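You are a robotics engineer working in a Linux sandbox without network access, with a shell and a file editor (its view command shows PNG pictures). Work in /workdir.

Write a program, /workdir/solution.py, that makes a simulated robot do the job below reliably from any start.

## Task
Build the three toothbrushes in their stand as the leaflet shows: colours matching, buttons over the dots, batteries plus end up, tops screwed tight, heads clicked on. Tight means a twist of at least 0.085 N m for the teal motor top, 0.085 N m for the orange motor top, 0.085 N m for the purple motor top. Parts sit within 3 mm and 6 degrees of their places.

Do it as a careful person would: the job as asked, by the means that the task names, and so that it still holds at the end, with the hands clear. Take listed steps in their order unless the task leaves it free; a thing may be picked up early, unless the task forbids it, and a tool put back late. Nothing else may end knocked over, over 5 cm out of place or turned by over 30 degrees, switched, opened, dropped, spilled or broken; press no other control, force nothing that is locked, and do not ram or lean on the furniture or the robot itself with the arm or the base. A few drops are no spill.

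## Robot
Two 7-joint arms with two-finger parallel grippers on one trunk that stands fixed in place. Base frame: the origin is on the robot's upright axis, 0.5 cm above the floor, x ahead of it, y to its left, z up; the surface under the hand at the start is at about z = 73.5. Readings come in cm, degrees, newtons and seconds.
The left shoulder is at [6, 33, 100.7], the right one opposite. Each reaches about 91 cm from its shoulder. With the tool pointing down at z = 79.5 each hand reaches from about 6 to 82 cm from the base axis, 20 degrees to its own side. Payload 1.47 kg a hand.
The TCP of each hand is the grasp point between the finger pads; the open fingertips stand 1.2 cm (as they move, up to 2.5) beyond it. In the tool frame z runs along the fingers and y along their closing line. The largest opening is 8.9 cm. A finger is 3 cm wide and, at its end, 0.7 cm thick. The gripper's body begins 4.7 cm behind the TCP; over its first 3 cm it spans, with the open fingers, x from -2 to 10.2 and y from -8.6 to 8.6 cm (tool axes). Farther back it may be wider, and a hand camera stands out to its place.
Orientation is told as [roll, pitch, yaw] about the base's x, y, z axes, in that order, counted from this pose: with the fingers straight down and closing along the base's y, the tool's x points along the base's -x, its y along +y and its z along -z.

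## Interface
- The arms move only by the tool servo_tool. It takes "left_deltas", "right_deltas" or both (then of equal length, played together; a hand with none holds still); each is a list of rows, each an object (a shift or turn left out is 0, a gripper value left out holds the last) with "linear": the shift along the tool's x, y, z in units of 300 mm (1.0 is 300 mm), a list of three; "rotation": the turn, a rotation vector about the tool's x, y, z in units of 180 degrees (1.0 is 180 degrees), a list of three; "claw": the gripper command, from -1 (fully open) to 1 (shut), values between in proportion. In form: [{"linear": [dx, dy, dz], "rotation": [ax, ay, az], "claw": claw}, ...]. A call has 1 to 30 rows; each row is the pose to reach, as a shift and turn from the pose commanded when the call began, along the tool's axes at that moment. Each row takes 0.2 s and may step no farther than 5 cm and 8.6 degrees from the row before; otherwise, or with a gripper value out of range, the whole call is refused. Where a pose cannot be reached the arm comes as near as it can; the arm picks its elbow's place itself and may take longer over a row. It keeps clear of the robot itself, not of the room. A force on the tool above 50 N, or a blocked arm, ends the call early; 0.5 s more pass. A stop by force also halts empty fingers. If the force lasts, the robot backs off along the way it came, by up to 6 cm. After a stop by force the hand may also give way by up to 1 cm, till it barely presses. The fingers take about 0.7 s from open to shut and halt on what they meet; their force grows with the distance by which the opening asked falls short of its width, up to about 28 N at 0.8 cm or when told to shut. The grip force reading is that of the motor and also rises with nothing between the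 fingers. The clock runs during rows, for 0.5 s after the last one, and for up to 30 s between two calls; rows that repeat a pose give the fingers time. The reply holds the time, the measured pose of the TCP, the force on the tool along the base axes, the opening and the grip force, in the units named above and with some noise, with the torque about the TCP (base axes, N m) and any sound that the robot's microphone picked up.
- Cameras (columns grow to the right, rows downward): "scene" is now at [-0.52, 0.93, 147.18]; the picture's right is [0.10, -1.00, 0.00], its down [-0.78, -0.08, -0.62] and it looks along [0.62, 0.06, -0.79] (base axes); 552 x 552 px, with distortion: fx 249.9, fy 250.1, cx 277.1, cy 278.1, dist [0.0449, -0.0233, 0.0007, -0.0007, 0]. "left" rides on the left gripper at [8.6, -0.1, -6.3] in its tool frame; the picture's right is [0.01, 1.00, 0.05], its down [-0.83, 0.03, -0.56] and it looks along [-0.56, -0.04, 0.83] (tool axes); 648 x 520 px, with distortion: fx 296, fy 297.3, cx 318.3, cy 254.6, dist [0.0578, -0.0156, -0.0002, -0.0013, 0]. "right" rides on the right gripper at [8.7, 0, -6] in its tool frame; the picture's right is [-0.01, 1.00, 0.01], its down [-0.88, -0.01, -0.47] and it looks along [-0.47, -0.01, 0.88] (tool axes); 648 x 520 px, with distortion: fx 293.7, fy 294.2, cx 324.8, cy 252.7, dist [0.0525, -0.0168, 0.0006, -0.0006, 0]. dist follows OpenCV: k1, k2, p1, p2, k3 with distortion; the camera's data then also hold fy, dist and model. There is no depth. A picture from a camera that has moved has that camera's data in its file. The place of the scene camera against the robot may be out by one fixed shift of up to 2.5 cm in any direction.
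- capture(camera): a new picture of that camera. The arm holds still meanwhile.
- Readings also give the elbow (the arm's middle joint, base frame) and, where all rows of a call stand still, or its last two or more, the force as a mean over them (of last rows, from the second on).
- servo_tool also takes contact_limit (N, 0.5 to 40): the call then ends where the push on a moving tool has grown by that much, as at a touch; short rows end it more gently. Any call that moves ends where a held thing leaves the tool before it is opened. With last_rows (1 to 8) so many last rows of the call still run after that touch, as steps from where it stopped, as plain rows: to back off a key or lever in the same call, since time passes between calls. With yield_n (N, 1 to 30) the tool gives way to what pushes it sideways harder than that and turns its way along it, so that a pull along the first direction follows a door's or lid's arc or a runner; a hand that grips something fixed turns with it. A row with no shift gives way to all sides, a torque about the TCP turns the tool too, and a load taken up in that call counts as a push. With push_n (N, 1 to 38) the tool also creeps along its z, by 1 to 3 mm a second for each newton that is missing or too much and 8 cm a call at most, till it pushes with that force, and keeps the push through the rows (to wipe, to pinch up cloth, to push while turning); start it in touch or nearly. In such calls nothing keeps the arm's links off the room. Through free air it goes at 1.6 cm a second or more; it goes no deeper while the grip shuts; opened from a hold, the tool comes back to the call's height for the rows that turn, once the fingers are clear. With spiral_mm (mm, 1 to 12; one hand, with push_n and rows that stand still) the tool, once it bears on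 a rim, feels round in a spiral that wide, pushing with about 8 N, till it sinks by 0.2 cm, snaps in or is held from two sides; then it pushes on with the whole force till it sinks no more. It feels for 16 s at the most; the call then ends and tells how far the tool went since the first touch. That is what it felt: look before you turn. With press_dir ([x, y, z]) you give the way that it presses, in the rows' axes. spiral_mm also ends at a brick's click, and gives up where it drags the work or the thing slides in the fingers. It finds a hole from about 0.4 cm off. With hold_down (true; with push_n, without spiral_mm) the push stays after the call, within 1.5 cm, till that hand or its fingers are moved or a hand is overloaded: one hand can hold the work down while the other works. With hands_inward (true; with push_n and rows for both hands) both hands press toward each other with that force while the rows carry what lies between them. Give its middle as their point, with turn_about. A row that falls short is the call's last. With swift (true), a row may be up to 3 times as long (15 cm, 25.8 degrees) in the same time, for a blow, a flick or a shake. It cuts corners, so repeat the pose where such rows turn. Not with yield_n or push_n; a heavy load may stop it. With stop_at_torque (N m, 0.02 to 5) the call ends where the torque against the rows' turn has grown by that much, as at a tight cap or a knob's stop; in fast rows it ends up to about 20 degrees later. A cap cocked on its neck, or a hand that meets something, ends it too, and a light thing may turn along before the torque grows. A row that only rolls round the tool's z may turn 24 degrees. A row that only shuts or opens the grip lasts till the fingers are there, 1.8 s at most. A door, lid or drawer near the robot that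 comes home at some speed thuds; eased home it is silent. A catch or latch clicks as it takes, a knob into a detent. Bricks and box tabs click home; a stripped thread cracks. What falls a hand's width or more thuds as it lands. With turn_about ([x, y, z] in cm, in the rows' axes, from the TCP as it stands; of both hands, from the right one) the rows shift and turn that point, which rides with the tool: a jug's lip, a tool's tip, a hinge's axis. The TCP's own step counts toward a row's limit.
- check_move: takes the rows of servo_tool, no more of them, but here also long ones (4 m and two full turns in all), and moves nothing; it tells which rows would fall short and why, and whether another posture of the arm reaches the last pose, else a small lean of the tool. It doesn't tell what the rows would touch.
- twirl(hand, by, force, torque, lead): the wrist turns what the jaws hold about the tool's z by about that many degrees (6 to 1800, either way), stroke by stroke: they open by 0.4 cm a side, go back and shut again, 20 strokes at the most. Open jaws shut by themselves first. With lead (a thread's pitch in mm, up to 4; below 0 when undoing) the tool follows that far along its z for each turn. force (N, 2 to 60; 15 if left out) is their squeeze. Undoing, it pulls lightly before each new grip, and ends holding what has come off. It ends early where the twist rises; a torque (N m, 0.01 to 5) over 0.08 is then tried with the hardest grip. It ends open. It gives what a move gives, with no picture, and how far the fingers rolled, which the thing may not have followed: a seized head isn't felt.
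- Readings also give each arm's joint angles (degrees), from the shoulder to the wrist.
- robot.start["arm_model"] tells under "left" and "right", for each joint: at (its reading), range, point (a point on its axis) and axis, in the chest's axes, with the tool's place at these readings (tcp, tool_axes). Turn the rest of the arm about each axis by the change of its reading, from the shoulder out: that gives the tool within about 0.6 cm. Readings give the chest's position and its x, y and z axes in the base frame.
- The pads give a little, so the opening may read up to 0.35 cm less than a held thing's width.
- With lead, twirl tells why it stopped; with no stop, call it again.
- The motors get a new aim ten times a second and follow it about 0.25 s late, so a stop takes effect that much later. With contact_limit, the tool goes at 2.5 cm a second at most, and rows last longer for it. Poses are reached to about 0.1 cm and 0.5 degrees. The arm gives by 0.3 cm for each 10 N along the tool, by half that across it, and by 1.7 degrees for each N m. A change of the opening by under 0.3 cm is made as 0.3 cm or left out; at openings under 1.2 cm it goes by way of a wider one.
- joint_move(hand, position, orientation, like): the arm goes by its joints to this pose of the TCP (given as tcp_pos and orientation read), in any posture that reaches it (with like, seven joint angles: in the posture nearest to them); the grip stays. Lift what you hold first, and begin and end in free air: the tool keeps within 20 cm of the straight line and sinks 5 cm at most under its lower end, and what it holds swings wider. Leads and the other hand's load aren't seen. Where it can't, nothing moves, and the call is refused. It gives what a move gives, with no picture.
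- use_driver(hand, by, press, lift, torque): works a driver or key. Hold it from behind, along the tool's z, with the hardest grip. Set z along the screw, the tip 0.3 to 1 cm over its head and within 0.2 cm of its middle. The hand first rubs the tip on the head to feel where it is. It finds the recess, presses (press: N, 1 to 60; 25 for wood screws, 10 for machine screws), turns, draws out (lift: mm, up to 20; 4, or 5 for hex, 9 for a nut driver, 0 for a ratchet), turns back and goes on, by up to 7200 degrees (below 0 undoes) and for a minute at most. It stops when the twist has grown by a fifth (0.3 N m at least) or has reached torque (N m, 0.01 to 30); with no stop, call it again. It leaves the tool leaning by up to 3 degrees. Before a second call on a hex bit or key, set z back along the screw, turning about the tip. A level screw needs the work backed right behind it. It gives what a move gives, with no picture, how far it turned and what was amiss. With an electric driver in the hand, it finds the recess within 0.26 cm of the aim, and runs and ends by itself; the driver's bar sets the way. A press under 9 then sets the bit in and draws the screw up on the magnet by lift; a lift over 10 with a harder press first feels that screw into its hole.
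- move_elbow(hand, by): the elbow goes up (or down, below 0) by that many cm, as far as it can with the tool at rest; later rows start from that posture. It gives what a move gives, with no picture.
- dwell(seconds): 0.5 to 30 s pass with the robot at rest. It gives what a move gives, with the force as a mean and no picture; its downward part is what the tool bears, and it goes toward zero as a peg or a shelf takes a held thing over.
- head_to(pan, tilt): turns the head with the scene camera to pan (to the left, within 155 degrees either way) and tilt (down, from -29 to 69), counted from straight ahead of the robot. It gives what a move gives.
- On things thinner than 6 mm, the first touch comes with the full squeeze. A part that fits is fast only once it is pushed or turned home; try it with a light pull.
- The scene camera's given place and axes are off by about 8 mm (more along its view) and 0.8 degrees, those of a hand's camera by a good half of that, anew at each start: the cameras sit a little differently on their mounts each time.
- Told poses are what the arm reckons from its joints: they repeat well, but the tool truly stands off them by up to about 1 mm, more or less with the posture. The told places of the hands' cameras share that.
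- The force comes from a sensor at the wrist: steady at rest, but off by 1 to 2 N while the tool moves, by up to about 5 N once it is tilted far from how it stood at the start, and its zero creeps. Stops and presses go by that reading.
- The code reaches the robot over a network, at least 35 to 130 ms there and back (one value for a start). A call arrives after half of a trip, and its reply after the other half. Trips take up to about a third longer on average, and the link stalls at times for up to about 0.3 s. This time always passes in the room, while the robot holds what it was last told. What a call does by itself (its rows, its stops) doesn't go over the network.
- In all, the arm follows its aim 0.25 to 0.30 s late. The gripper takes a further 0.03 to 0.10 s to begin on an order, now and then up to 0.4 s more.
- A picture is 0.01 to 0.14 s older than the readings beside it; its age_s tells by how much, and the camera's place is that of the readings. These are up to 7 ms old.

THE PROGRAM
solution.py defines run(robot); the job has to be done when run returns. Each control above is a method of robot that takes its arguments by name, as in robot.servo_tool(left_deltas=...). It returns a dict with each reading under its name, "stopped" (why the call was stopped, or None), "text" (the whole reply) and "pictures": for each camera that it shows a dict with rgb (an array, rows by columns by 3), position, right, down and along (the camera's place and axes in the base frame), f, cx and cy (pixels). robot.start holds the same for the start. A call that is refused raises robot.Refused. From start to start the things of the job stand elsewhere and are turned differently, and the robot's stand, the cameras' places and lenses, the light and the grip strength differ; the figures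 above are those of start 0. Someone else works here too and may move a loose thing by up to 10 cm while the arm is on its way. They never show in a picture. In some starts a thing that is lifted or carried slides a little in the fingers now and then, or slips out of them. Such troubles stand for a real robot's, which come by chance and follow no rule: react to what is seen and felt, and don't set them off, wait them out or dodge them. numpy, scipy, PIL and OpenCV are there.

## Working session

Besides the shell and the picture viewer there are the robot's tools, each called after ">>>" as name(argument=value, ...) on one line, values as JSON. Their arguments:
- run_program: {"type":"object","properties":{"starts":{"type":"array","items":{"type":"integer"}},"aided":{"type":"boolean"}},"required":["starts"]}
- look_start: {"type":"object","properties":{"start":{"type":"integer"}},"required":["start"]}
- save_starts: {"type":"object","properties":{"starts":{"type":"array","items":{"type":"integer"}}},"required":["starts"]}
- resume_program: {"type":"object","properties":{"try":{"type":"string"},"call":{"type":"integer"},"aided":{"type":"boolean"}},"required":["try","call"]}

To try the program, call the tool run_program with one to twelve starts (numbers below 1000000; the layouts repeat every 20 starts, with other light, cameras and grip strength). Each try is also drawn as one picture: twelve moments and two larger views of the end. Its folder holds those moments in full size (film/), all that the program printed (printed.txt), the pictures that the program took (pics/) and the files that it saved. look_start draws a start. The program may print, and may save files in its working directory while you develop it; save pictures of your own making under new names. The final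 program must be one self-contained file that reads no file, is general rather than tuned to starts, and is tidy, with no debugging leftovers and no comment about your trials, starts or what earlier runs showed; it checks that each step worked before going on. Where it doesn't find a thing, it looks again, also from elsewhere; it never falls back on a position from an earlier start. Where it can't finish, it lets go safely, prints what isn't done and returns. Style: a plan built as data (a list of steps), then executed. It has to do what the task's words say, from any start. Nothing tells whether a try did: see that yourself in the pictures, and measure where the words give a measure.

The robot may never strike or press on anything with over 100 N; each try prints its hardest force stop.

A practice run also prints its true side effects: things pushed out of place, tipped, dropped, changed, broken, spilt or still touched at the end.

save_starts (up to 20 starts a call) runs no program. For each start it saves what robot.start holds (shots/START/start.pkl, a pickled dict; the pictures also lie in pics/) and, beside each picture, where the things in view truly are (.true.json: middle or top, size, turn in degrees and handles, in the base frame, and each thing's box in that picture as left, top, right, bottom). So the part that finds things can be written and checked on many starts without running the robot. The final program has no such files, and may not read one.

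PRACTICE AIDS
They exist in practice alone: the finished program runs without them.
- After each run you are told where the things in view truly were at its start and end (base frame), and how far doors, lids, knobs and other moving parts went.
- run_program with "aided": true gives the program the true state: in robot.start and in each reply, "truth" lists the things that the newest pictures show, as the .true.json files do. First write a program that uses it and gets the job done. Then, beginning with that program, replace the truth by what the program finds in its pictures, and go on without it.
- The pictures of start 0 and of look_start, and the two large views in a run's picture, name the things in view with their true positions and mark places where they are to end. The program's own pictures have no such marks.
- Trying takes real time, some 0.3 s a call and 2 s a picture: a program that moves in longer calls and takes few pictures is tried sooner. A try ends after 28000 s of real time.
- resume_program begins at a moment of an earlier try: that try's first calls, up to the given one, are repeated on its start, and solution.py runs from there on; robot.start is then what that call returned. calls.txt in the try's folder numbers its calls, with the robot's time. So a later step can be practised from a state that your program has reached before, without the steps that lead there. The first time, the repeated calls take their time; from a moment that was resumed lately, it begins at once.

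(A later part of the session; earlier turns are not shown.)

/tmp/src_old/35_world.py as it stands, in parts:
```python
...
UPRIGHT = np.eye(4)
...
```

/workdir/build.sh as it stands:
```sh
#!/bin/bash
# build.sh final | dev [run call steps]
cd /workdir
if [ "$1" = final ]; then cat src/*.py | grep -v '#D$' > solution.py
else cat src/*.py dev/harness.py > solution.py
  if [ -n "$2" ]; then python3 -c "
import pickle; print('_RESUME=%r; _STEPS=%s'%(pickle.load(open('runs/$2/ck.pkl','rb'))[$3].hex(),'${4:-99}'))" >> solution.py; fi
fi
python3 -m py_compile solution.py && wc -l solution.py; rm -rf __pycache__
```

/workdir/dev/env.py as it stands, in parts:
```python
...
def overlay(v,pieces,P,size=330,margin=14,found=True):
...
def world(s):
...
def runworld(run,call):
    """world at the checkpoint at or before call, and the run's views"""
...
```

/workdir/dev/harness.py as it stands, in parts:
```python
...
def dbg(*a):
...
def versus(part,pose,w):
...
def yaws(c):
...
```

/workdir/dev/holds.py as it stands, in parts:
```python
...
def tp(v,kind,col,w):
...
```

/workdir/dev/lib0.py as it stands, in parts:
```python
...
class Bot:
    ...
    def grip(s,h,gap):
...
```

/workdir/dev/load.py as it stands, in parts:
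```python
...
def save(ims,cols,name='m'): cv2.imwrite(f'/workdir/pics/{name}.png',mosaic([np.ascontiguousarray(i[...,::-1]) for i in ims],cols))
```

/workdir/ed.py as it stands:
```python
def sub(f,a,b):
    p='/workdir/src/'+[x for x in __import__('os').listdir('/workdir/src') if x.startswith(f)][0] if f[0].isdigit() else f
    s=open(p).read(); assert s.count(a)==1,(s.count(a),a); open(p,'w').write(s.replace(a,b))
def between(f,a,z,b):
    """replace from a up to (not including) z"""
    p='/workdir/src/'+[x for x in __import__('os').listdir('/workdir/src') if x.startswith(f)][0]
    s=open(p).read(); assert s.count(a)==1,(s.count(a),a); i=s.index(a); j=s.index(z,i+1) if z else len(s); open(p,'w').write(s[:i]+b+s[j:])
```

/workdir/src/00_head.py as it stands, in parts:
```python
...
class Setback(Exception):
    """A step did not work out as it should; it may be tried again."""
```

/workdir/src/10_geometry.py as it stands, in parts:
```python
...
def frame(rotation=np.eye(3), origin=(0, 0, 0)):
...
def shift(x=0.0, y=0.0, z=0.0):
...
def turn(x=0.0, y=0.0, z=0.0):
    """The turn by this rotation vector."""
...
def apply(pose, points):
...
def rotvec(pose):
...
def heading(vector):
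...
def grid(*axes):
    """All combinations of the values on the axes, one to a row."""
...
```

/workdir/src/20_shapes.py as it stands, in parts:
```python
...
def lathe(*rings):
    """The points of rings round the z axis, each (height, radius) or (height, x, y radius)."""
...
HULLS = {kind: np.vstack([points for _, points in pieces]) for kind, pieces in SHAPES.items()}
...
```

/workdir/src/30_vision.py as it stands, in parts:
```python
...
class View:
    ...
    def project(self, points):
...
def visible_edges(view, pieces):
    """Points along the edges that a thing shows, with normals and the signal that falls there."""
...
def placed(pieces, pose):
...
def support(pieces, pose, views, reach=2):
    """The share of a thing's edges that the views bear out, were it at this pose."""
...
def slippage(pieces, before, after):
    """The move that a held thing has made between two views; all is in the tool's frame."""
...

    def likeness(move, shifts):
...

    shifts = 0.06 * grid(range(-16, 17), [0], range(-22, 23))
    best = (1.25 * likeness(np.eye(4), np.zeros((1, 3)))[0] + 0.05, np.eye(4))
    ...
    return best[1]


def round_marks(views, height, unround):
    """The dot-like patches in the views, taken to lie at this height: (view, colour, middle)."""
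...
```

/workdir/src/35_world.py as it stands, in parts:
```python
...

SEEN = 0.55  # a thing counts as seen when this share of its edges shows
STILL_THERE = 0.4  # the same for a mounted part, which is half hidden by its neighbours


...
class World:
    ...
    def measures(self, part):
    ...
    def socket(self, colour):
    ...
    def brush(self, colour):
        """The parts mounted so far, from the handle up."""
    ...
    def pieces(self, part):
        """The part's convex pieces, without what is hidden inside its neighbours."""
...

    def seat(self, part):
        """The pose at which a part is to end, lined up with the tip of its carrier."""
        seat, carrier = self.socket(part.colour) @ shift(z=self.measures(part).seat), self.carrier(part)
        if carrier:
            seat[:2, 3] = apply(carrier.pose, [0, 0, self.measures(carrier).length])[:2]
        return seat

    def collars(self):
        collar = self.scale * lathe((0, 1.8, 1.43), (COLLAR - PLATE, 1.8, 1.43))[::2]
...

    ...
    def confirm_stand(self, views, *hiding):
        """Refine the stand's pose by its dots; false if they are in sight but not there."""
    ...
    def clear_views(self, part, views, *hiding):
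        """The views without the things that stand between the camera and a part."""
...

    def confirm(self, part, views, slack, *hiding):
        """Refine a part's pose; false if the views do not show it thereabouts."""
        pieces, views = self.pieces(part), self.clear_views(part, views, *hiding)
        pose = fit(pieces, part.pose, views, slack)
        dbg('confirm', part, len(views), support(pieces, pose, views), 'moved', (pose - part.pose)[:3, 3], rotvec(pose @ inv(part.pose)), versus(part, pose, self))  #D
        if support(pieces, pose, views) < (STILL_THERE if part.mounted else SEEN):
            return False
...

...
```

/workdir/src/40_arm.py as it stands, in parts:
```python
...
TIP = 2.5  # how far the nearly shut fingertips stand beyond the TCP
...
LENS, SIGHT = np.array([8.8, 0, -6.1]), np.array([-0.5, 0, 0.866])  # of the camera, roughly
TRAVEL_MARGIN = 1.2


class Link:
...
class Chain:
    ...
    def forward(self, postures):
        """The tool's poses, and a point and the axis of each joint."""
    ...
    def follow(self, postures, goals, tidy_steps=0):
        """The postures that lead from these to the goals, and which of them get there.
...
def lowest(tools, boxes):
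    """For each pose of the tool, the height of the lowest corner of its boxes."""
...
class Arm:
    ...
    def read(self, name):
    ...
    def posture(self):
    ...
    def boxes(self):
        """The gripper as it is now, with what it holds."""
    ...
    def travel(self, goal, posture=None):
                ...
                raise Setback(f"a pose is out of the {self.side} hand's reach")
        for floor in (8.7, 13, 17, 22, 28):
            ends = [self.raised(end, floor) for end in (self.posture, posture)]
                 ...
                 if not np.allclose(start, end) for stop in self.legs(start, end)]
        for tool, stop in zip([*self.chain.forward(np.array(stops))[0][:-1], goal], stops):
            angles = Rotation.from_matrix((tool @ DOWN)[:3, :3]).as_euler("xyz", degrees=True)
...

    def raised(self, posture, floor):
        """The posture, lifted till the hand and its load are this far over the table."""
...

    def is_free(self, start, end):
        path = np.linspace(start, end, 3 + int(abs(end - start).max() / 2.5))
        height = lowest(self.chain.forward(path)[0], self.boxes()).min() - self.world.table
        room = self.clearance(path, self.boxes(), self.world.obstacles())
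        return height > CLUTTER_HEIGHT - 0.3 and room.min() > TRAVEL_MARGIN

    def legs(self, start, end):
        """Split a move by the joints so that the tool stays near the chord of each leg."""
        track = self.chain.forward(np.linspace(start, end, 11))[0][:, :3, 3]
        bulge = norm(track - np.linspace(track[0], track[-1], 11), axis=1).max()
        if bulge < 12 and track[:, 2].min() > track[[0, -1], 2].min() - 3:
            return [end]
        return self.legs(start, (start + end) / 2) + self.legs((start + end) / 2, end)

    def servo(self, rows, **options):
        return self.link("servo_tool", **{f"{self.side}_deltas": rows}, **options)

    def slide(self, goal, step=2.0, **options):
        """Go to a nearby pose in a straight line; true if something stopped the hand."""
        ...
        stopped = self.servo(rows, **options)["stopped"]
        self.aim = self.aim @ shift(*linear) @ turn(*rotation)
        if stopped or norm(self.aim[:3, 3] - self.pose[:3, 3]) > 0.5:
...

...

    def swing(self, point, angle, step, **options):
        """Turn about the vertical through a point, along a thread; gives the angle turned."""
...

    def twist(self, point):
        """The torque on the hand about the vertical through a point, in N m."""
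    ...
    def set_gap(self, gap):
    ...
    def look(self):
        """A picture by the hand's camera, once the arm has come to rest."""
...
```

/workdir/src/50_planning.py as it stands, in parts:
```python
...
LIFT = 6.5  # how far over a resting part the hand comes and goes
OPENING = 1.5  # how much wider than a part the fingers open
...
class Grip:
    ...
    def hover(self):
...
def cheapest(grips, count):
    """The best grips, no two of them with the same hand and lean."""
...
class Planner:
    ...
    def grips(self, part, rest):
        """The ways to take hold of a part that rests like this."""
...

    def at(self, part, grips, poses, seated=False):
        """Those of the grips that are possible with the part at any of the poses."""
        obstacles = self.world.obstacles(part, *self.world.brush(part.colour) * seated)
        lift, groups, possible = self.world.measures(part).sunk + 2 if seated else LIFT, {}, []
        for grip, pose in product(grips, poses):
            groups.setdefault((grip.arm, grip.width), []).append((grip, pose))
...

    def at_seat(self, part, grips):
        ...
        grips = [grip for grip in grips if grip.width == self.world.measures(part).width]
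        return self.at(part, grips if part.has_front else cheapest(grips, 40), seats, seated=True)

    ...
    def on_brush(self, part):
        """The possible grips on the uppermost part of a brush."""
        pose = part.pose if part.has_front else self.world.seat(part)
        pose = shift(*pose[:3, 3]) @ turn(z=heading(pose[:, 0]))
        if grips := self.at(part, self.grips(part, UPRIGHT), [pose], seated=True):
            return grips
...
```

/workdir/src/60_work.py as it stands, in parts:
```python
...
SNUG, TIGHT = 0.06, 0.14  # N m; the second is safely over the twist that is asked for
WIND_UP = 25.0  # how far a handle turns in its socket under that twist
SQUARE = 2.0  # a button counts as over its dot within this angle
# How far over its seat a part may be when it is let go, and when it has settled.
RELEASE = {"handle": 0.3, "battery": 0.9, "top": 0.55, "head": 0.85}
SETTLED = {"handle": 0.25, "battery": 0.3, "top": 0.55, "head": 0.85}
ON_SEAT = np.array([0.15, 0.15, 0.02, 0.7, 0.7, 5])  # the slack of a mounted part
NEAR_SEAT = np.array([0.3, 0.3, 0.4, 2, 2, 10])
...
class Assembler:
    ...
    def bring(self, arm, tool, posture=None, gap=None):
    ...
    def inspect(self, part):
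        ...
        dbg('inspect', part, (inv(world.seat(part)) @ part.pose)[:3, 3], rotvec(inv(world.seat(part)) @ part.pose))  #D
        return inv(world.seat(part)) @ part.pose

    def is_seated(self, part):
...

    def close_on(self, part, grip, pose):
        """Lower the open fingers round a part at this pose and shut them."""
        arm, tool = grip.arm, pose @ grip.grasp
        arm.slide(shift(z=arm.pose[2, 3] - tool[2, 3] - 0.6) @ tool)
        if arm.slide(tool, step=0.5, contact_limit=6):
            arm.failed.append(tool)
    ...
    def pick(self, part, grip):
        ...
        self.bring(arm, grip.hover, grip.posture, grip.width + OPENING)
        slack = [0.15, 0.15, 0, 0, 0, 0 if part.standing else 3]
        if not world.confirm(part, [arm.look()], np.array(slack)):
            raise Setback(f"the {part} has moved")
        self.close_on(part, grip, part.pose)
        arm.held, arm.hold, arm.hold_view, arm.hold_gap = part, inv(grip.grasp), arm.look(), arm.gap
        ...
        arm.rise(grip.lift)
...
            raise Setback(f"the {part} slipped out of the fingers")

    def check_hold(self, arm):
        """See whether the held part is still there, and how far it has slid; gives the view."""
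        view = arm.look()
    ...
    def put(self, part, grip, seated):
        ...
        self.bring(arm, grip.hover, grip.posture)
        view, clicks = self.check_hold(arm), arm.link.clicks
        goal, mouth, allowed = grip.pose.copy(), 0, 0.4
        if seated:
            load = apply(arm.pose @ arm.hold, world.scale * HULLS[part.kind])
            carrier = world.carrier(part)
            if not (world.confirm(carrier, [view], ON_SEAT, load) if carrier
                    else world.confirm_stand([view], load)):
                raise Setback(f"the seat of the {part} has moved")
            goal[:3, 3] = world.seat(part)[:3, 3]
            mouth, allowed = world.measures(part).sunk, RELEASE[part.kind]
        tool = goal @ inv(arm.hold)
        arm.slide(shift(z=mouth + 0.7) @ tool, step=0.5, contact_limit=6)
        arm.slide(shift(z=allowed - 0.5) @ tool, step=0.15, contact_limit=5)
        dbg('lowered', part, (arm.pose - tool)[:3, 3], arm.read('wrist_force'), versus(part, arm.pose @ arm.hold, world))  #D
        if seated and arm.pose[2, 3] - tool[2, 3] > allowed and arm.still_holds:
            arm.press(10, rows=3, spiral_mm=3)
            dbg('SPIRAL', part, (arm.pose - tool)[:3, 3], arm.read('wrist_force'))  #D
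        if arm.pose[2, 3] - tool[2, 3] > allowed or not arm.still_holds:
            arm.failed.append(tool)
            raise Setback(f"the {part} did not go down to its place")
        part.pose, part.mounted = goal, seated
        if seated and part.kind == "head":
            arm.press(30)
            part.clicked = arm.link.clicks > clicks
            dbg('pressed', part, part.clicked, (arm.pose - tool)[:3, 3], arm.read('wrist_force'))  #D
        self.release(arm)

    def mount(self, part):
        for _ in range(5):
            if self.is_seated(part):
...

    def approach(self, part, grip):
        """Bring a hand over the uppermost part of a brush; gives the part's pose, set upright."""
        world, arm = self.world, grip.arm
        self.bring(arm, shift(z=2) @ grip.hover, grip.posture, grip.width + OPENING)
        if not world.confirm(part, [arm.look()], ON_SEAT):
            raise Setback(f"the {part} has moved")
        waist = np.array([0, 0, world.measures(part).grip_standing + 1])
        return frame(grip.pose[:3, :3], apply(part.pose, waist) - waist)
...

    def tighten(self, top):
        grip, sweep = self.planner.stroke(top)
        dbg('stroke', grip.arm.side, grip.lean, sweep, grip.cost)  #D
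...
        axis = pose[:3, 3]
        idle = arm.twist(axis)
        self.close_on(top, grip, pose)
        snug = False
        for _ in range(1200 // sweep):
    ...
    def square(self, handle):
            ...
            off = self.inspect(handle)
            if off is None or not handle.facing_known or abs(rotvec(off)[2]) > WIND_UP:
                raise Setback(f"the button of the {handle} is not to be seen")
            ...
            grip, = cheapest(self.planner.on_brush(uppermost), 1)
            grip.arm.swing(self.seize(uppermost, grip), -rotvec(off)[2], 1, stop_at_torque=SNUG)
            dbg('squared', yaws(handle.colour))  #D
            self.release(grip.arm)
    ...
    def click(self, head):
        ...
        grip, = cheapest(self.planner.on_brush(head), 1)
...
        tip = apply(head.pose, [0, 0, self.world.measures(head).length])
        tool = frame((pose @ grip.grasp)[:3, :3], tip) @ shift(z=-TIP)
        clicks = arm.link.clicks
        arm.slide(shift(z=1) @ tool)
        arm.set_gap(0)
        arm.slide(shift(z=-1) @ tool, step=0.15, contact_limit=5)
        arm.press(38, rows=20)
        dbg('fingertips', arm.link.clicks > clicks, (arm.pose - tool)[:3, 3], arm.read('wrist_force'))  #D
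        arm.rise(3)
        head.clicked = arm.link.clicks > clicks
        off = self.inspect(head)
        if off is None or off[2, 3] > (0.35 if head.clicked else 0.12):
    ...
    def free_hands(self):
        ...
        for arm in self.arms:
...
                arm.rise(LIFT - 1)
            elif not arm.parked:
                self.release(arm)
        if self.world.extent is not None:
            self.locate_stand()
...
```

```bash
cd /workdir && grep -E "^\[(19[0-9]|2[0-3][0-9]) " runs/022_start19/dbg.txt | cut -c1-170; for s in 10 7 14 19; do grep -E "\] (stand|calibrated) " runs/022_start$s/dbg.txt | sed -E 's/.*ERR\[(.*)\] yaw (\S+).*/\1 \2/' | ./py -c "
import sys,numpy as np
a=np.array([l.split() for l in sys.stdin if not l.startswith('[')],float); print(len(a),a.mean(0).round(2),a.std(0).round(2),abs(a).max(0))"; done; grep -h "\] stand " runs/022*/dbg.txt | awk '{print $5,$4}' | sort -n | head -12 | tr '\n' ';'; grep -h lowered runs/022*/dbg.txt | sed "s/ brush's//" | grep -v head | cut -c1-120
```

```text
[190 309s] stand 166 0.98 [-0.02 -0.02] -0.00 ERR[ 0.06 -0.09  0.1 ] yaw -0.2 scale 1.004
[190 309s] confirm orange brush's handle 2 0.89 moved [ 0.01 -0.01 -0.05] [-0.11 -0.14  1.85] ERR[-0.03 -0.11 -0.03] yaw -0.3 tilt 0.2/0
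[190 309s] front orange brush's handle True ERR[-0.03 -0.1  -0.03] yaw -0.4 tilt 0.2/0
[190 309s] inspect orange brush's handle [ 0.   -0.01 -0.05] [-0.14 -0.12  1.74]
[190 309s] == stand the teal brush's handle in its socket cpu 47
[205 333s] confirm teal brush's handle 3 0.83 moved [ 0.03  0.02 -0.04] [ 0.    0.   37.43] ERR[-0.01 -0.03  0.07] yaw -5.3 tilt 0.0/0
[205 333s] front teal brush's handle True ERR[-0.02 -0.03  0.06] yaw 4.6 tilt 0.0/0
[205 333s] route teal brush's handle [(1.0, 'left', 15, True, array([64.39, -6.34]))]
[210 338s] confirm teal brush's handle 1 0.79 moved [0.02 0.01 0.  ] [ 0.  0. -0.] ERR[ 0.   -0.02  0.06] yaw 4.6 tilt 0.0/0
[213 344s] gap teal brush's handle 2.49 2.47 27.90 [0.1, -0.2, 0.3]
[215 345s] gripped ERR[ 0.03 -0.06  0.03] yaw 4.7 tilt 0.1/0
[221 353s] hold teal brush's handle [0.68 0.72] [0. 0. 0.] 0.00 before ERR[-0.01 -0.06  0.05] yaw 5.6 tilt 0.1/0 after ERR[-0.01 -0.06  0.05] yaw 5.6 tilt 0.1/0
[221 353s] stand 101 0.96 [-0.01  0.05] 0.05 ERR[ 0.04 -0.04  0.1 ] yaw -0.1 scale 1.004
[223 358s] lowered teal brush's handle [-0.01 -0.    1.68] [-0.3, 0.0, -0.8] ERR[-0.04 -0.1   0.09] yaw 5.6 tilt 0.1/0
[224 376s] SPIRAL teal brush's handle [-0.4   0.29 -0.  ] [2.1, -4.3, 7.0]
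[233 389s] stand 170 0.98 [-0.36  0.24] -0.77 ERR[ 0.03 -0.08  0.1 ] yaw 0.1 scale 1.004
[233 389s] confirm teal brush's handle 2 0.77 moved [-0.03  0.06 -0.08] [-0.02  0.2  -4.99] ERR[-0.07 -0.08 -0.06] yaw 0.1 tilt 0.2/0
[233 389s] front teal brush's handle True ERR[-0.06 -0.08 -0.06] yaw -0.2 tilt 0.2/0
[233 389s] inspect teal brush's handle [-0.01  0.06 -0.08] [ 0.02  0.2  -5.27]
[233 389s] == put the purple brush's battery in, plus end up cpu 54
29 [-0.    0.03  0.    0.12] [0.04 0.04 0.   0.4 ] [0.08 0.09 0.   0.5 ]
28 [-0.02 -0.04  0.03 -0.05] [0.02 0.03 0.   0.06] [0.07 0.1  0.03 0.1 ]
13 [ 0.08  0.14  0.09 -0.18] [0.02 0.03 0.   0.09] [0.12 0.17 0.09 0.3 ]
11 [ 0.06 -0.1   0.1  -0.07] [0.02 0.04 0.   0.1 ] [0.08 0.16 0.1  0.2 ]
0.88 29;0.88 99;0.89 31;0.89 31;0.92 48;0.94 59;0.94 62;0.95 72;0.95 75;0.95 75;0.95 78;0.95 80;[105 161s] lowered purple handle [ 0.02 -0.06  0.04] [-1.4, 1.3, 4.0] ERR[0.01 0.02 0.03] yaw 0.4 tilt 0.0/0
[140 214s] lowered orange handle [-0.    0.    1.51] [-0.6, 0.9, 0.5] ERR[ 0.1  0.2 -0.2] yaw -1.2 tilt 0.2/2
[180 275s] lowered teal handle [ 0.02 -0.01 -0.01] [-1.2, 1.7, 3.3] ERR[ 0.01  0.09 -0.02] yaw -0.3 tilt 0.2/0
[211 325s] lowered purple battery [ 0.01 -0.02  0.46] [-0.3, 0.7, 0.3] ERR[ 0.03  0.01 -0.03] tilt 0.0/1
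[243 377s] lowered orange battery [ 0.   -0.04  0.46] [-0.2, 1.0, 0.4] ERR[-0.01 -0.05  0.07] tilt 0.0/0
[274 429s] lowered teal battery [-0.03 -0.02  0.38] [-0.2, 0.9, 0.5] ERR[ 0.05  0.05 -0.01] tilt 0.2/1
[313 490s] lowered purple top [-0.   -0.02  0.14] [3.2, -1.8, 2.1] ERR[ 0.    0.03 -0.09] tilt 0.2/0
[434 682s] lowered orange top [0.02 0.03 0.12] [-0.3, -1.5, 1.7] ERR[-0.07 -0.01 -0.13] tilt 0.0/0
[559 887s] lowered teal top [0.09 0.04 0.84] [-0.5, -2.1, 1.3] ERR[ 0.02  0.   -0.21] tilt 0.0/0
[578 931s] lowered teal top [ 0.01  0.03 -0.13] [2.3, -1.3, 0.1] ERR[ 0.01  0.02 -0.21] tilt 0.0/2
[606 978s] lowered teal top [ 0.01 -0.01  0.24] [0.1, 0.0, 1.4] ERR[ 0.04 -0.05 -0.  ] tilt 0.2/0
[105 153s] lowered teal handle [-0.02  0.01 -0.05] [-0.1, -0.1, -0.3] ERR[-0.93 -0.29 -0.41] yaw 1.2 tilt 0.1/6
[136 205s] lowered teal handle [0.02 0.02 0.04] [-1.0, -0.3, 2.9] ERR[0.03 0.22 0.13] yaw -0.1 tilt 0.1/0
[174 270s] lowered orange handle [ 0.01  0.03 -0.05] [-0.7, -0.1, 2.7] ERR[-0.05  0.21  0.04] yaw -1.3 tilt 0.0/0
[209 327s] lowered purple handle [0.01 0.04 0.02] [-1.6, -0.6, 3.9] ERR[-0.05  0.13  0.11] yaw -1.2 tilt 0.1/0
[241 375s] lowered teal battery [0.02 0.01 0.34] [0.3, 0.2, -0.4] ERR[0.06 0.17 0.06] tilt 0.1/1
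[273 424s] lowered orange battery [0.03 0.02 0.42] [0.3, 0.0, -0.3] ERR[0.01 0.13 0.14] tilt 0.3/0
[305 474s] lowered purple battery [ 0.02 -0.02  0.43] [0.2, 0.1, -0.2] ERR[0.05 0.13 0.05] tilt 0.1/1
[339 524s] lowered teal top [0.01 0.02 0.2 ] [-0.3, -0.2, 3.0] ERR[-0.04  0.23 -0.02] tilt 0.1/0
[463 718s] lowered orange top [ 0.03 -0.03 -0.01] [0.6, 0.4, 1.2] ERR[0.13 0.18 0.1 ] tilt 98.3/99
[107 172s] lowered purple handle [ 0.    0.01 -0.03] [-0.1, -0.1, 0.8] ERR[0.01 0.01 0.08] yaw -1.0 tilt 0.1/0
[141 229s] lowered purple handle [0.04 0.02 0.01] [-2.1, -0.9, 2.0] ERR[ 0.08 -0.08  0.03] yaw -0.4 tilt 0.1/0
[180 296s] lowered orange handle [0.02 0.01 0.04] [-1.5, 0.3, 2.7] ERR[ 0.01 -0.06  0.05] yaw -2.0 tilt 0.1/0
[223 358s] lowered teal handle [-0.01 -0.    1.68] [-0.3, 0.0, -0.8] ERR[-0.04 -0.1   0.09] yaw 5.6 tilt 0.1/0
[104 158s] lowered purple handle [ 0.04 -0.02 -0.01] [-1.4, 0.6, 2.9] ERR[-0.04 -0.07  0.04] yaw 0.1 tilt 0.0/0
[142 218s] lowered orange handle [ 0.03 -0.03  0.05] [-0.8, -1.0, 2.7] ERR[-0.05  0.01  0.1 ] yaw 0.0 tilt 0.1/0
[179 277s] lowered teal handle [0.02 0.02 0.01] [-0.8, -0.8, 2.3] ERR[0.03 0.   0.06] yaw 2.1 tilt 0.1/0
[211 327s] lowered purple battery [ 0.   -0.04  0.36] [0.5, 0.2, -0.8] ERR[-0.14 -0.07  0.05] tilt 0.1/0
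[242 378s] lowered orange battery [0.03 0.   0.46] [0.2, 0.3, -1.0] ERR[-0.02 -0.02  0.05] tilt 0.2/1
[273 428s] lowered teal battery [ 0.01 -0.04  0.42] [0.1, -0.1, -0.8] ERR[-0.08 -0.08  0.01] tilt 0.2/0
[309 485s] lowered purple top [-0.    0.04  0.21] [-0.1, 0.9, 0.1] ERR[-0.02  0.03 -0.13] tilt 0.1/0
[436 700s] lowered orange top [ 0.03 -0.01  0.92] [-0.6, 0.2, 0.9] ERR[-0.09 -0.   -0.11] tilt 0.4/0
[452 740s] lowered orange top [ 0.02 -0.01  0.36] [0.3, 0.4, -0.2] ERR[ 0.02 -0.31  0.21] tilt 0.2/8
[486 788s] lowered orange top [0.06 0.03 0.28] [-1.1, -1.2, 2.7] ERR[-0.03  0.06 -0.05] tilt 0.2/0
[594 972s] lowered teal top [-0.01 -0.02  0.25] [-0.1, -1.0, 2.6] ERR[ 0.07 -0.07 -0.09] tilt 0.2/0
```

```bash
cd /workdir && cat > /tmp/s.py <<'E'
from holds import *
rng=np.random.default_rng(0); res={}
for run in sys.argv[1:]:
    d=_g.glob(f'/workdir/runs/{run}*')[0] if 0 else '/workdir/runs/'+run
    w,V=runworld(run,80); ck=pickle.load(open(d+'/ck.pkl','rb'))
    for l in open(d+'/dbg.txt'):
        m=re.match(r"\[(\d+) \d+s\] confirm (\w+) brush's (\w+) 1 ",l)
        if not m or int(m[1]) not in V: continue
        c=int(m[1]); v=V[c]; _,dd,_=pickle.loads(ck[max(k for k in ck if k<c)]); P=dd.pop('parts'); w.__dict__.update(dd)
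        for k,p in w.parts.items(): p.__dict__.update(P[k])
        p=w.parts[m[3],m[2]]; hide=[]
        if p.mounted:
            p.pose=w.seat(p)
            if v.gap<2.6: hide=[apply(shift(z=w.measures(p).length+2)@p.pose,lathe((0,v.gap/2),(4,v.gap/2)))]
        else: p.pose=tp(v,p.kind,p.colour,w)
        vs=w.clear_views(p,[v],*hide); pc=w.pieces(p); n=len(visible_edges(vs[0],placed(pc,p.pose))[0])
        off=[support(pc,turn(z=0)@shift(*(turn(z=a)[:2,0]*r))@p.pose,vs,4) for a,r in zip(rng.uniform(0,360,8),rng.uniform(2,6,8))]
        res.setdefault((p.kind,p.mounted),[]).append((support(pc,p.pose,vs,4),n,np.median(off),max(off)))
for k,a in res.items():
    a=np.array(a); a=a[np.argsort(a[:,0])]; print(k,len(a),'true',a[:5,0],'n',a[:5,1],'false med',a[:,2].mean().round(2),'max',np.sort(a[:,3])[-4:])
E
./py /tmp/s.py 022_start10 022_start7 022_start14 022_start19; ./py - <<'E'
from holds import *
w,V=runworld('022_start19',240); p=w.parts['battery','purple']
save([overlay(V[249],w.pieces(p),tp(V[249],'battery','purple',w),margin=50),V[249].rgb[100:430,160:490]],2)
E
```

```text
('handle', False) 14 true [0.85 0.87 0.87 0.88 0.88] n [108. 154. 157. 170. 153.] false med 0.02 max [0.18 0.18 0.2  0.22]
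('battery', False) 13 true [0.43 0.44 0.46 0.47 0.62] n [46. 45. 46. 46. 54.] false med 0.0 max [0.07 0.11 0.22 0.22]
('handle', True) 18 true [0.59 0.66 0.68 0.68 0.69] n [ 69.  56. 104. 128. 117.] false med 0.02 max [0.21 0.21 0.3  0.36]
('top', False) 11 true [0.09 0.19 0.83 0.84 0.86] n [153. 105. 108. 115. 145.] false med 0.01 max [0.08 0.09 0.11 0.22]
('top', True) 19 true [0.42 0.6  0.67 0.68 0.68] n [ 76. 101.  74. 104.  71.] false med 0.03 max [0.2  0.21 0.22 0.26]
('head', False) 7 true [0.91 0.92 0.92 0.93 0.94] n [ 94.  77. 112.  82.  93.] false med 0.01 max [0.05 0.09 0.1  0.17]
('head', True) 5 true [0.6  0.66 0.81 0.87 0.9 ] n [83. 80. 86. 83. 83.] false med 0.03 max [0.17 0.17 0.31 0.52]
```

View /workdir/pics/m.png

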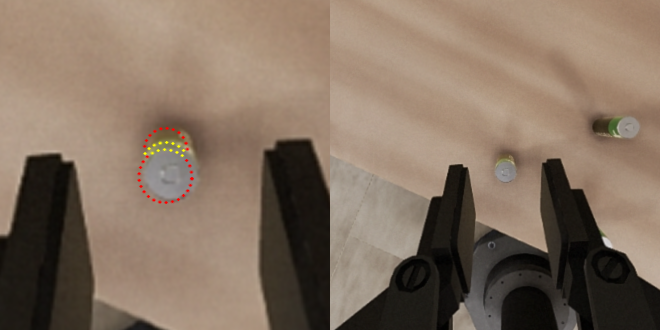

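```bash
cd /workdir && python3 - <<'E'
from ed import *
between('30','    shifts = 0.06 * grid','def round_marks(','''    shifts, best = 0.06 * grid(range(-16, 17), [0], range(-22, 23)), (-np.inf, None)
    for angle in range(-16, 17):
        swivel = shift(z=TIP - 1) @ turn(y=angle) @ shift(z=1 - TIP)
        scores = likeness(swivel, shifts) - norm(shifts, axis=1) / 10 - abs(angle) / 150
        if scores.max() > best[0]:
            best = (scores.max(), shift(*shifts[scores.argmax()]) @ swivel)
    pixels = [after.project(apply(after.tool @ move, points)) for move in (np.eye(4), best[1])]
    slippage.dbg = [likeness(np.eye(4), np.zeros((1, 3)))[0], best[0], norm(pixels[1] - pixels[0], axis=1).mean()]  #D
    return best[1] if norm(pixels[1] - pixels[0], axis=1).sum() > 3 * len(points) else np.eye(4)


''')
sub('35','''SEEN = 0.55  # a thing counts as seen when this share of its edges shows
STILL_THERE = 0.4  # the same for a mounted part, which is half hidden by its neighbours
''','''# The share of a thing's edges that has to show for it to count as found, as found on its
# brush (where its neighbours hide much of it), and as still being where it was.
FOUND, FOUND_MOUNTED, STILL_THERE = 0.55, 0.45, 0.3
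''')
s=open('src/35_world.py').read().replace('(STILL_THERE if part.mounted else SEEN)','(FOUND_MOUNTED if part.mounted else FOUND)').replace('SEEN','FOUND'); open('src/35_world.py','w').write(s)
between('35','    def seat(self','    def collars(','''    def seat(self, part):
        """The pose at which a part is to end."""
        return self.socket(part.colour) @ shift(z=self.measures(part).seat)

''')
sub('35','''    def confirm(self, part, views, slack, *hiding):
        """Refine a part's pose; false if the views do not show it thereabouts."""
        pieces, views = self.pieces(part), self.clear_views(part, views, *hiding)
''','''    def still_there(self, part, view, *hiding):
        pieces, (view,) = self.pieces(part), self.clear_views(part, [view], *hiding)
        hidden = len(visible_edges(view, placed(pieces, part.pose))[0]) < 25
        dbg('there', part, hidden, support(pieces, part.pose, [view], 4), versus(part, part.pose, self))  #D
        return hidden or support(pieces, part.pose, [view], 4) > STILL_THERE

    def confirm(self, part, views, slack):
        """Refine a part's pose; false if the views do not show it thereabouts."""
        pieces, views = self.pieces(part), self.clear_views(part, views)
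''')
# arm
between('40','        for floor in (8.7','        for tool, stop in zip(','''        for floor in (8.7, 13, 17, 21, 25, 30):
            up, down = self.ascent(self.posture, floor), self.ascent(posture, floor)[::-1]
            if self.is_free(up[-1], down[0]):
                break
        else:
            raise Setback(f"the {self.side} hand has no free way")
        stops = [stop for start, end in pairwise(up + down) for stop in self.legs(start, end)]
''')
between('40','    def raised(','    def is_free(','''    def height(self, tools):
        """How far the hand and its load are over the table."""
        return lowest(tools, self.boxes()).min() - self.world.table

    def ascent(self, posture, floor):
        """Postures that lift the hand this high: straight up while it can, then by the shoulder."""
        postures, (tool,) = [posture], self.chain.forward(posture[None])[0]
        rises = np.arange(floor - self.height(tool), 0.8, -1)
        if len(rises):
            lifted, reached = self.chain.follow([posture] * len(rises),
                                                [shift(z=rise) @ tool for rise in rises])
            postures += list(lifted[reached][:1])
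            lacking = rises[0] - rises[reached].max(initial=0)
            if lacking:
                postures.append(postures[-1] - [0, lacking, 0, 0, 0, 0, 0])
        return postures

''')
sub('40','''        height = lowest(self.chain.forward(path)[0], self.boxes()).min() - self.world.table
''','''        height = self.height(self.chain.forward(path)[0])
''')
between('40','    def legs(','    def servo(','''    def legs(self, start, end):
        """Split a move so that the tool stays near the chord of each leg and a load turns little."""
        track = self.chain.forward(np.linspace(start, end, 11))[0][:, :3, 3]
        bulge = norm(track - np.linspace(track[0], track[-1], 11), axis=1).max()
        sag = track[[0, -1], 2].min() - track[:, 2].min()
        swing = abs(end - start) @ [0, 0, 0, 0, 1.5, 1.5, 1] if self.held else 0
        if bulge < 12 and sag < 3 and swing < 140:
            return [end]
        return self.legs(start, (start + end) / 2) + self.legs((start + end) / 2, end)

''')
between('40','        self.aim = self.aim @ shift(*linear)','    def swing(','''        self.aim = self.pose if stopped else self.aim @ shift(*linear) @ turn(*rotation)
        return bool(stopped) or norm(self.aim[:3, 3] - self.pose[:3, 3]) > 0.5

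    def rise(self, height):
        self.slide(shift(z=height) @ self.aim, step=1.0)

    def nudge(self, **options):
        """Push down lightly."""
        self.servo([{"linear": [0, 0, 0]}] * 8, push_n=10, press_dir=(-self.aim[2, :3]).tolist(),
                   **options)
        self.aim = self.pose

    def press(self, force, depth):
        """Press down step by step, keeping to the vertical, till something clicks; true if so."""
        start, clicks, idle = self.pose, self.link.clicks, self.read("wrist_force")[2]
        upright = start
        for _ in range(16):
            lacking = force + idle - self.read("wrist_force")[2]
            if self.link.clicks > clicks or lacking < 2 or (start - upright)[2, 3] > depth:
                break
            step = np.clip(lacking * GIVE, 0.12, 0.3)
            self.slide(shift(z=-step) @ upright @ inv(self.pose) @ self.aim, step=0.1)
            upright = shift(z=(self.pose - start)[2, 3]) @ start
            dbg('press', (self.pose - start)[:3, 3], rotvec(self.pose @ inv(start)), self.read('wrist_force'), self.link.clicks > clicks)  #D
        self.slide(upright, step=0.2)
        return self.link.clicks > clicks

''')
sub('40','TRAVEL_MARGIN = 1.2\n','TRAVEL_MARGIN = 1.2\nGIVE = 0.03  # of the arm, for each newton\n')
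# work
sub('60','WIND_UP = 25.0','WIND_UP = 27.5')
sub('60','"top": 0.55, "head": 0.85}\nSETTLED','"top": 0.55, "head": 1.15}\nSETTLED')
sub('60','"top": 0.55, "head": 0.85}\nON_SEAT = np.array([0.15, 0.15, 0.02, 0.7, 0.7, 5])  # the slack of a mounted part\nNEAR_SEAT = np.array([0.3, 0.3, 0.4, 2, 2, 10])','"top": 0.55, "head": 1.1}\nNEAR_SEAT = np.array([0.3, 0.3, 0.4, 0.5, 0.5, 10])  # the slack of a mounted part')
sub('60','''        return inv(world.seat(part)) @ part.pose
''','''        off = inv(world.seat(part)) @ part.pose
        if norm(off[:2, 3]) < 0.6:
            part.pose = world.seat(part) @ shift(z=off[2, 3]) @ turn(z=rotvec(off)[2])
        return off
''')
sub('60','''        slack = [0.15, 0.15, 0, 0, 0, 0 if part.standing else 3]
        if not world.confirm(part, [arm.look()], np.array(slack)):
''','''        if not world.still_there(part, arm.look()):
''')
between('60','        view, clicks = self.check_hold(arm)','    def mount(','''        view, clicks = self.check_hold(arm), arm.link.clicks
        goal, mouth, allowed = grip.pose.copy(), 0.5, 1.2
        if seated:
            load = apply(arm.pose @ arm.hold, world.scale * HULLS[part.kind])
            carrier = world.carrier(part)
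            if not (world.still_there(carrier, view, load) if carrier
                    else world.confirm_stand([view], load)):
                raise Setback(f"the seat of the {part} has moved")
            goal[:3, 3] = world.seat(part)[:3, 3]
            mouth, allowed = world.measures(part).sunk, RELEASE[part.kind]
        tool = goal @ inv(arm.hold)
        arm.slide(shift(z=mouth + 0.7) @ tool, step=0.5, contact_limit=6)
        arm.slide(shift(z=allowed - 0.5 if seated else -0.6) @ tool, step=0.15, contact_limit=4)
        dbg('lowered', part, (arm.pose - tool)[:3, 3], arm.read('wrist_force'), versus(part, arm.pose @ arm.hold, world))  #D
        for search in ({}, {"spiral_mm": 3}):
            if seated and (arm.pose - tool)[2, 3] > allowed and arm.still_holds:
                arm.nudge(**search)
                dbg('SPIRAL' if search else 'NUDGE', part, (arm.pose - tool)[:3, 3], arm.read('wrist_force'))  #D
        if (arm.pose - tool)[2, 3] > allowed or not arm.still_holds:
            arm.failed.append(tool)
            raise Setback(f"the {part} did not go down to its place")
        part.pose, part.mounted = goal, seated
        if seated and part.kind == "head":
            arm.press(36, depth=(arm.pose - tool)[2, 3] + 0.5)
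            part.clicked = arm.link.clicks > clicks
            dbg('pressed', part, part.clicked, (arm.pose - tool)[:3, 3], arm.read('wrist_force'), versus(part, goal, world), yaws(part.colour))  #D
        self.release(arm)

''')
between('60','    def approach(','    def tighten(','''    def approach(self, part, grip):
        """Bring a hand over the uppermost part of a brush."""
        self.bring(grip.arm, grip.hover, grip.posture, grip.width + OPENING)
        if not self.world.still_there(part, grip.arm.look()):
            raise Setback(f"the {part} has moved")

''')
sub('60','''        arm, pose = grip.arm, self.approach(top, grip)
        axis = pose[:3, 3]
        idle = arm.twist(axis)
        self.close_on(top, grip, pose)
''','''        arm, axis = grip.arm, grip.pose[:3, 3]
        self.approach(top, grip)
        idle = arm.twist(axis)
        self.close_on(top, grip)
''')
sub('60','''            grip.arm.swing(self.seize(uppermost, grip), -rotvec(off)[2], 1, stop_at_torque=SNUG)
''','''            self.approach(uppermost, grip)
            self.close_on(uppermost, grip)
            grip.arm.swing(grip.pose[:3, 3], -rotvec(off)[2], 1, stop_at_torque=SNUG)
''')
sub('60','''    def close_on(self, part, grip, pose):
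        """Lower the open fingers round a part at this pose and shut them."""
        arm, tool = grip.arm, pose @ grip.grasp
        arm.slide(shift(z=arm.pose[2, 3] - tool[2, 3] - 0.6) @ tool)
''','''    def close_on(self, part, grip):
        """Lower the open fingers round a part and shut them."""
        arm, tool = grip.arm, grip.pose @ grip.grasp
''')
sub('60','self.close_on(part, grip, part.pose)','self.close_on(part, grip)')
between('60','        arm, pose = grip.arm, self.approach(head, grip)','        off = self.inspect(head)','''        self.approach(head, grip)
        arm, tip = grip.arm, apply(head.pose, [0, 0, self.world.measures(head).length])
        tool = frame(grip.hover[:3, :3], tip) @ shift(z=-TIP)
        arm.slide(shift(z=1.5) @ tool)
        arm.set_gap(0)
        arm.slide(shift(z=-1) @ tool, step=0.15, contact_limit=4)
        head.clicked = arm.press(43, depth=1.5)
        dbg('fingertips', head.clicked, (arm.pose - tool)[:3, 3], arm.read('wrist_force'))  #D
        arm.rise(3)
''')
sub('60','''            if arm.still_holds:
                arm.rise(LIFT - 1)
            elif not arm.parked:
                self.release(arm)
''','''            if not arm.still_holds:
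                arm.held = None
                arm.set_gap(arm.gap + OPENING * (arm.read("grip_force") > 10))
            arm.rise(np.clip(20 - arm.height(arm.pose), 0, LIFT - 1))
''')
sub('60','abs(rotvec(off)[2]) > WIND_UP:','abs(rotvec(off)[2]) > 30:')
# hover higher over a brush when the hand is empty
sub('50','''    def at(self, part, grips, poses, seated=False):''','''    def at(self, part, grips, poses, seated=False, lift=LIFT):''')
sub('50','''        lift, groups, possible = self.world.measures(part).sunk + 2 if seated else LIFT, {}, []
''','''        groups, possible = {}, []
''')
sub('50','''        return self.at(part, grips if part.has_front else cheapest(grips, 40), seats, seated=True)''','''        return self.at(part, grips if part.has_front else cheapest(grips, 40), seats, seated=True,
                       lift=self.world.measures(part).sunk + 2)''')
sub('50','''        pose = part.pose if part.has_front else self.world.seat(part)
        pose = shift(*pose[:3, 3]) @ turn(z=heading(pose[:, 0]))
        if grips := self.at(part, self.grips(part, UPRIGHT), [pose], seated=True):''','''        size, poses = self.world.measures(part), [part.pose if part.has_front else self.world.seat(part)]
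        lift = size.length - size.grip_standing + 1.2
        if grips := self.at(part, self.grips(part, UPRIGHT), poses, seated=True, lift=lift):''')
E
sed -n '/def tighten/,/def click/p' src/60_work.py; ./build.sh dev; ./py plantest.py 19
```

```text
    def tighten(self, top):
        grip, sweep = self.planner.stroke(top)
        dbg('stroke', grip.arm.side, grip.lean, sweep, grip.cost)  #D
        arm, axis = grip.arm, grip.pose[:3, 3]
        self.approach(top, grip)
        idle = arm.twist(axis)
        self.close_on(top, grip)
        snug = False
        for _ in range(1200 // sweep):
            turned = 0 if snug else -arm.swing(axis, -sweep, 5, stop_at_torque=SNUG)
            while turned < sweep - 3:
                turned -= arm.swing(axis, -2.5, 1.25)
                twist = arm.twist(axis) - idle
                dbg('turn', turned, twist, arm.read('wrist_force'), yaws(top.colour))  #D
                snug = twist > SNUG
                if twist > TIGHT:
                    unwound = arm.swing(axis, WIND_UP, 1, stop_at_torque=twist + SNUG)
                    dbg('back', unwound, yaws(top.colour))  #D
                    top.pose = self.world.seat(top)
                    self.release(arm)
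                    if unwound < WIND_UP - 3:
                        raise Setback(f"the brush jammed in its socket and may have loosened its top")
                    return
            dbg('stroke done', turned, arm.read('wrist_force'), yaws(top.colour))  #D
            arm.set_gap(arm.gap + 1)
            arm.swing(axis, turned, 8)
            arm.set_gap(0)
        raise Setback(f"the {top} does not get tight")

    def square(self, handle):
        """Turn a brush in its socket till its button is over the dot."""
        uppermost = self.world.brush(handle.colour)[-1]
        for _ in range(4):
            off = self.inspect(handle)
            if off is None or not handle.facing_known or abs(rotvec(off)[2]) > 30:
                raise Setback(f"the button of the {handle} is not to be seen")
            if abs(rotvec(off)[2]) < SQUARE:
                return
            grip, = cheapest(self.planner.on_brush(uppermost), 1)
            self.approach(uppermost, grip)
            self.close_on(uppermost, grip)
            grip.arm.swing(grip.pose[:3, 3], -rotvec(off)[2], 1, stop_at_torque=SNUG)
            dbg('squared', yaws(handle.colour))  #D
            self.release(grip.arm)
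        raise Setback(f"the button of the {handle} is not over its dot")

    def click(self, head):
1811 solution.py
19 |han L0>R-30 R-15 L15 |bat R30 R15 R15 |top R-45~30/75 L75~15/120 R85~0/120 |hea R0>R30 R15 R0 19
```

```bash
cd /workdir && python3 - <<'E'
from ed import *
between('60','        snug = False','    def square(','''        twist = 0
        for _ in range(1200 // sweep):
            turned = 0
            while turned < sweep - 3 and twist < TIGHT:
                if twist < SNUG / 2:
                    turned -= arm.swing(axis, turned - sweep, 5, stop_at_torque=SNUG)
                turned -= arm.swing(axis, -2.5, 1.25)
                twist = arm.twist(axis) - idle
                dbg('turn', turned, twist, arm.read('wrist_force'), yaws(top.colour))  #D
            if twist >= TIGHT:
                break
            arm.set_gap(arm.gap + 1)
            arm.swing(axis, turned, 8)
            arm.set_gap(0)
        else:
            raise Setback(f"the {top} does not get tight")
        unwound = arm.swing(axis, WIND_UP, 1, stop_at_torque=twist + SNUG)
        dbg('back', unwound, twist, yaws(top.colour))  #D
        top.pose = self.world.seat(top)
        self.release(arm)
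        if unwound < WIND_UP - 3:
            raise Setback("the handle jammed in its socket, which may have loosened the top")

''')
sub('60','''            dbg('squared',''','''            uppermost.pose = uppermost.pose @ turn(z=-rotvec(off)[2])
            dbg('squared',''')
E
./build.sh dev; cat > sm <<'E'
#!/bin/bash
# summary of runs
for d in /workdir/runs/$1*; do echo "=== ${d##*/}"; grep -E "${2:-SETBACK|SLID|SPIRAL|NUDGE|STOP|HEARD|CRASH|REFUSED|fingertips}" $d/dbg.txt | grep -v -E "torque grew|it sank" | sed "s/ brush's//" | cut -c1-${3:-200}; done
E
chmod +x sm
```

```text
1813 solution.py
```

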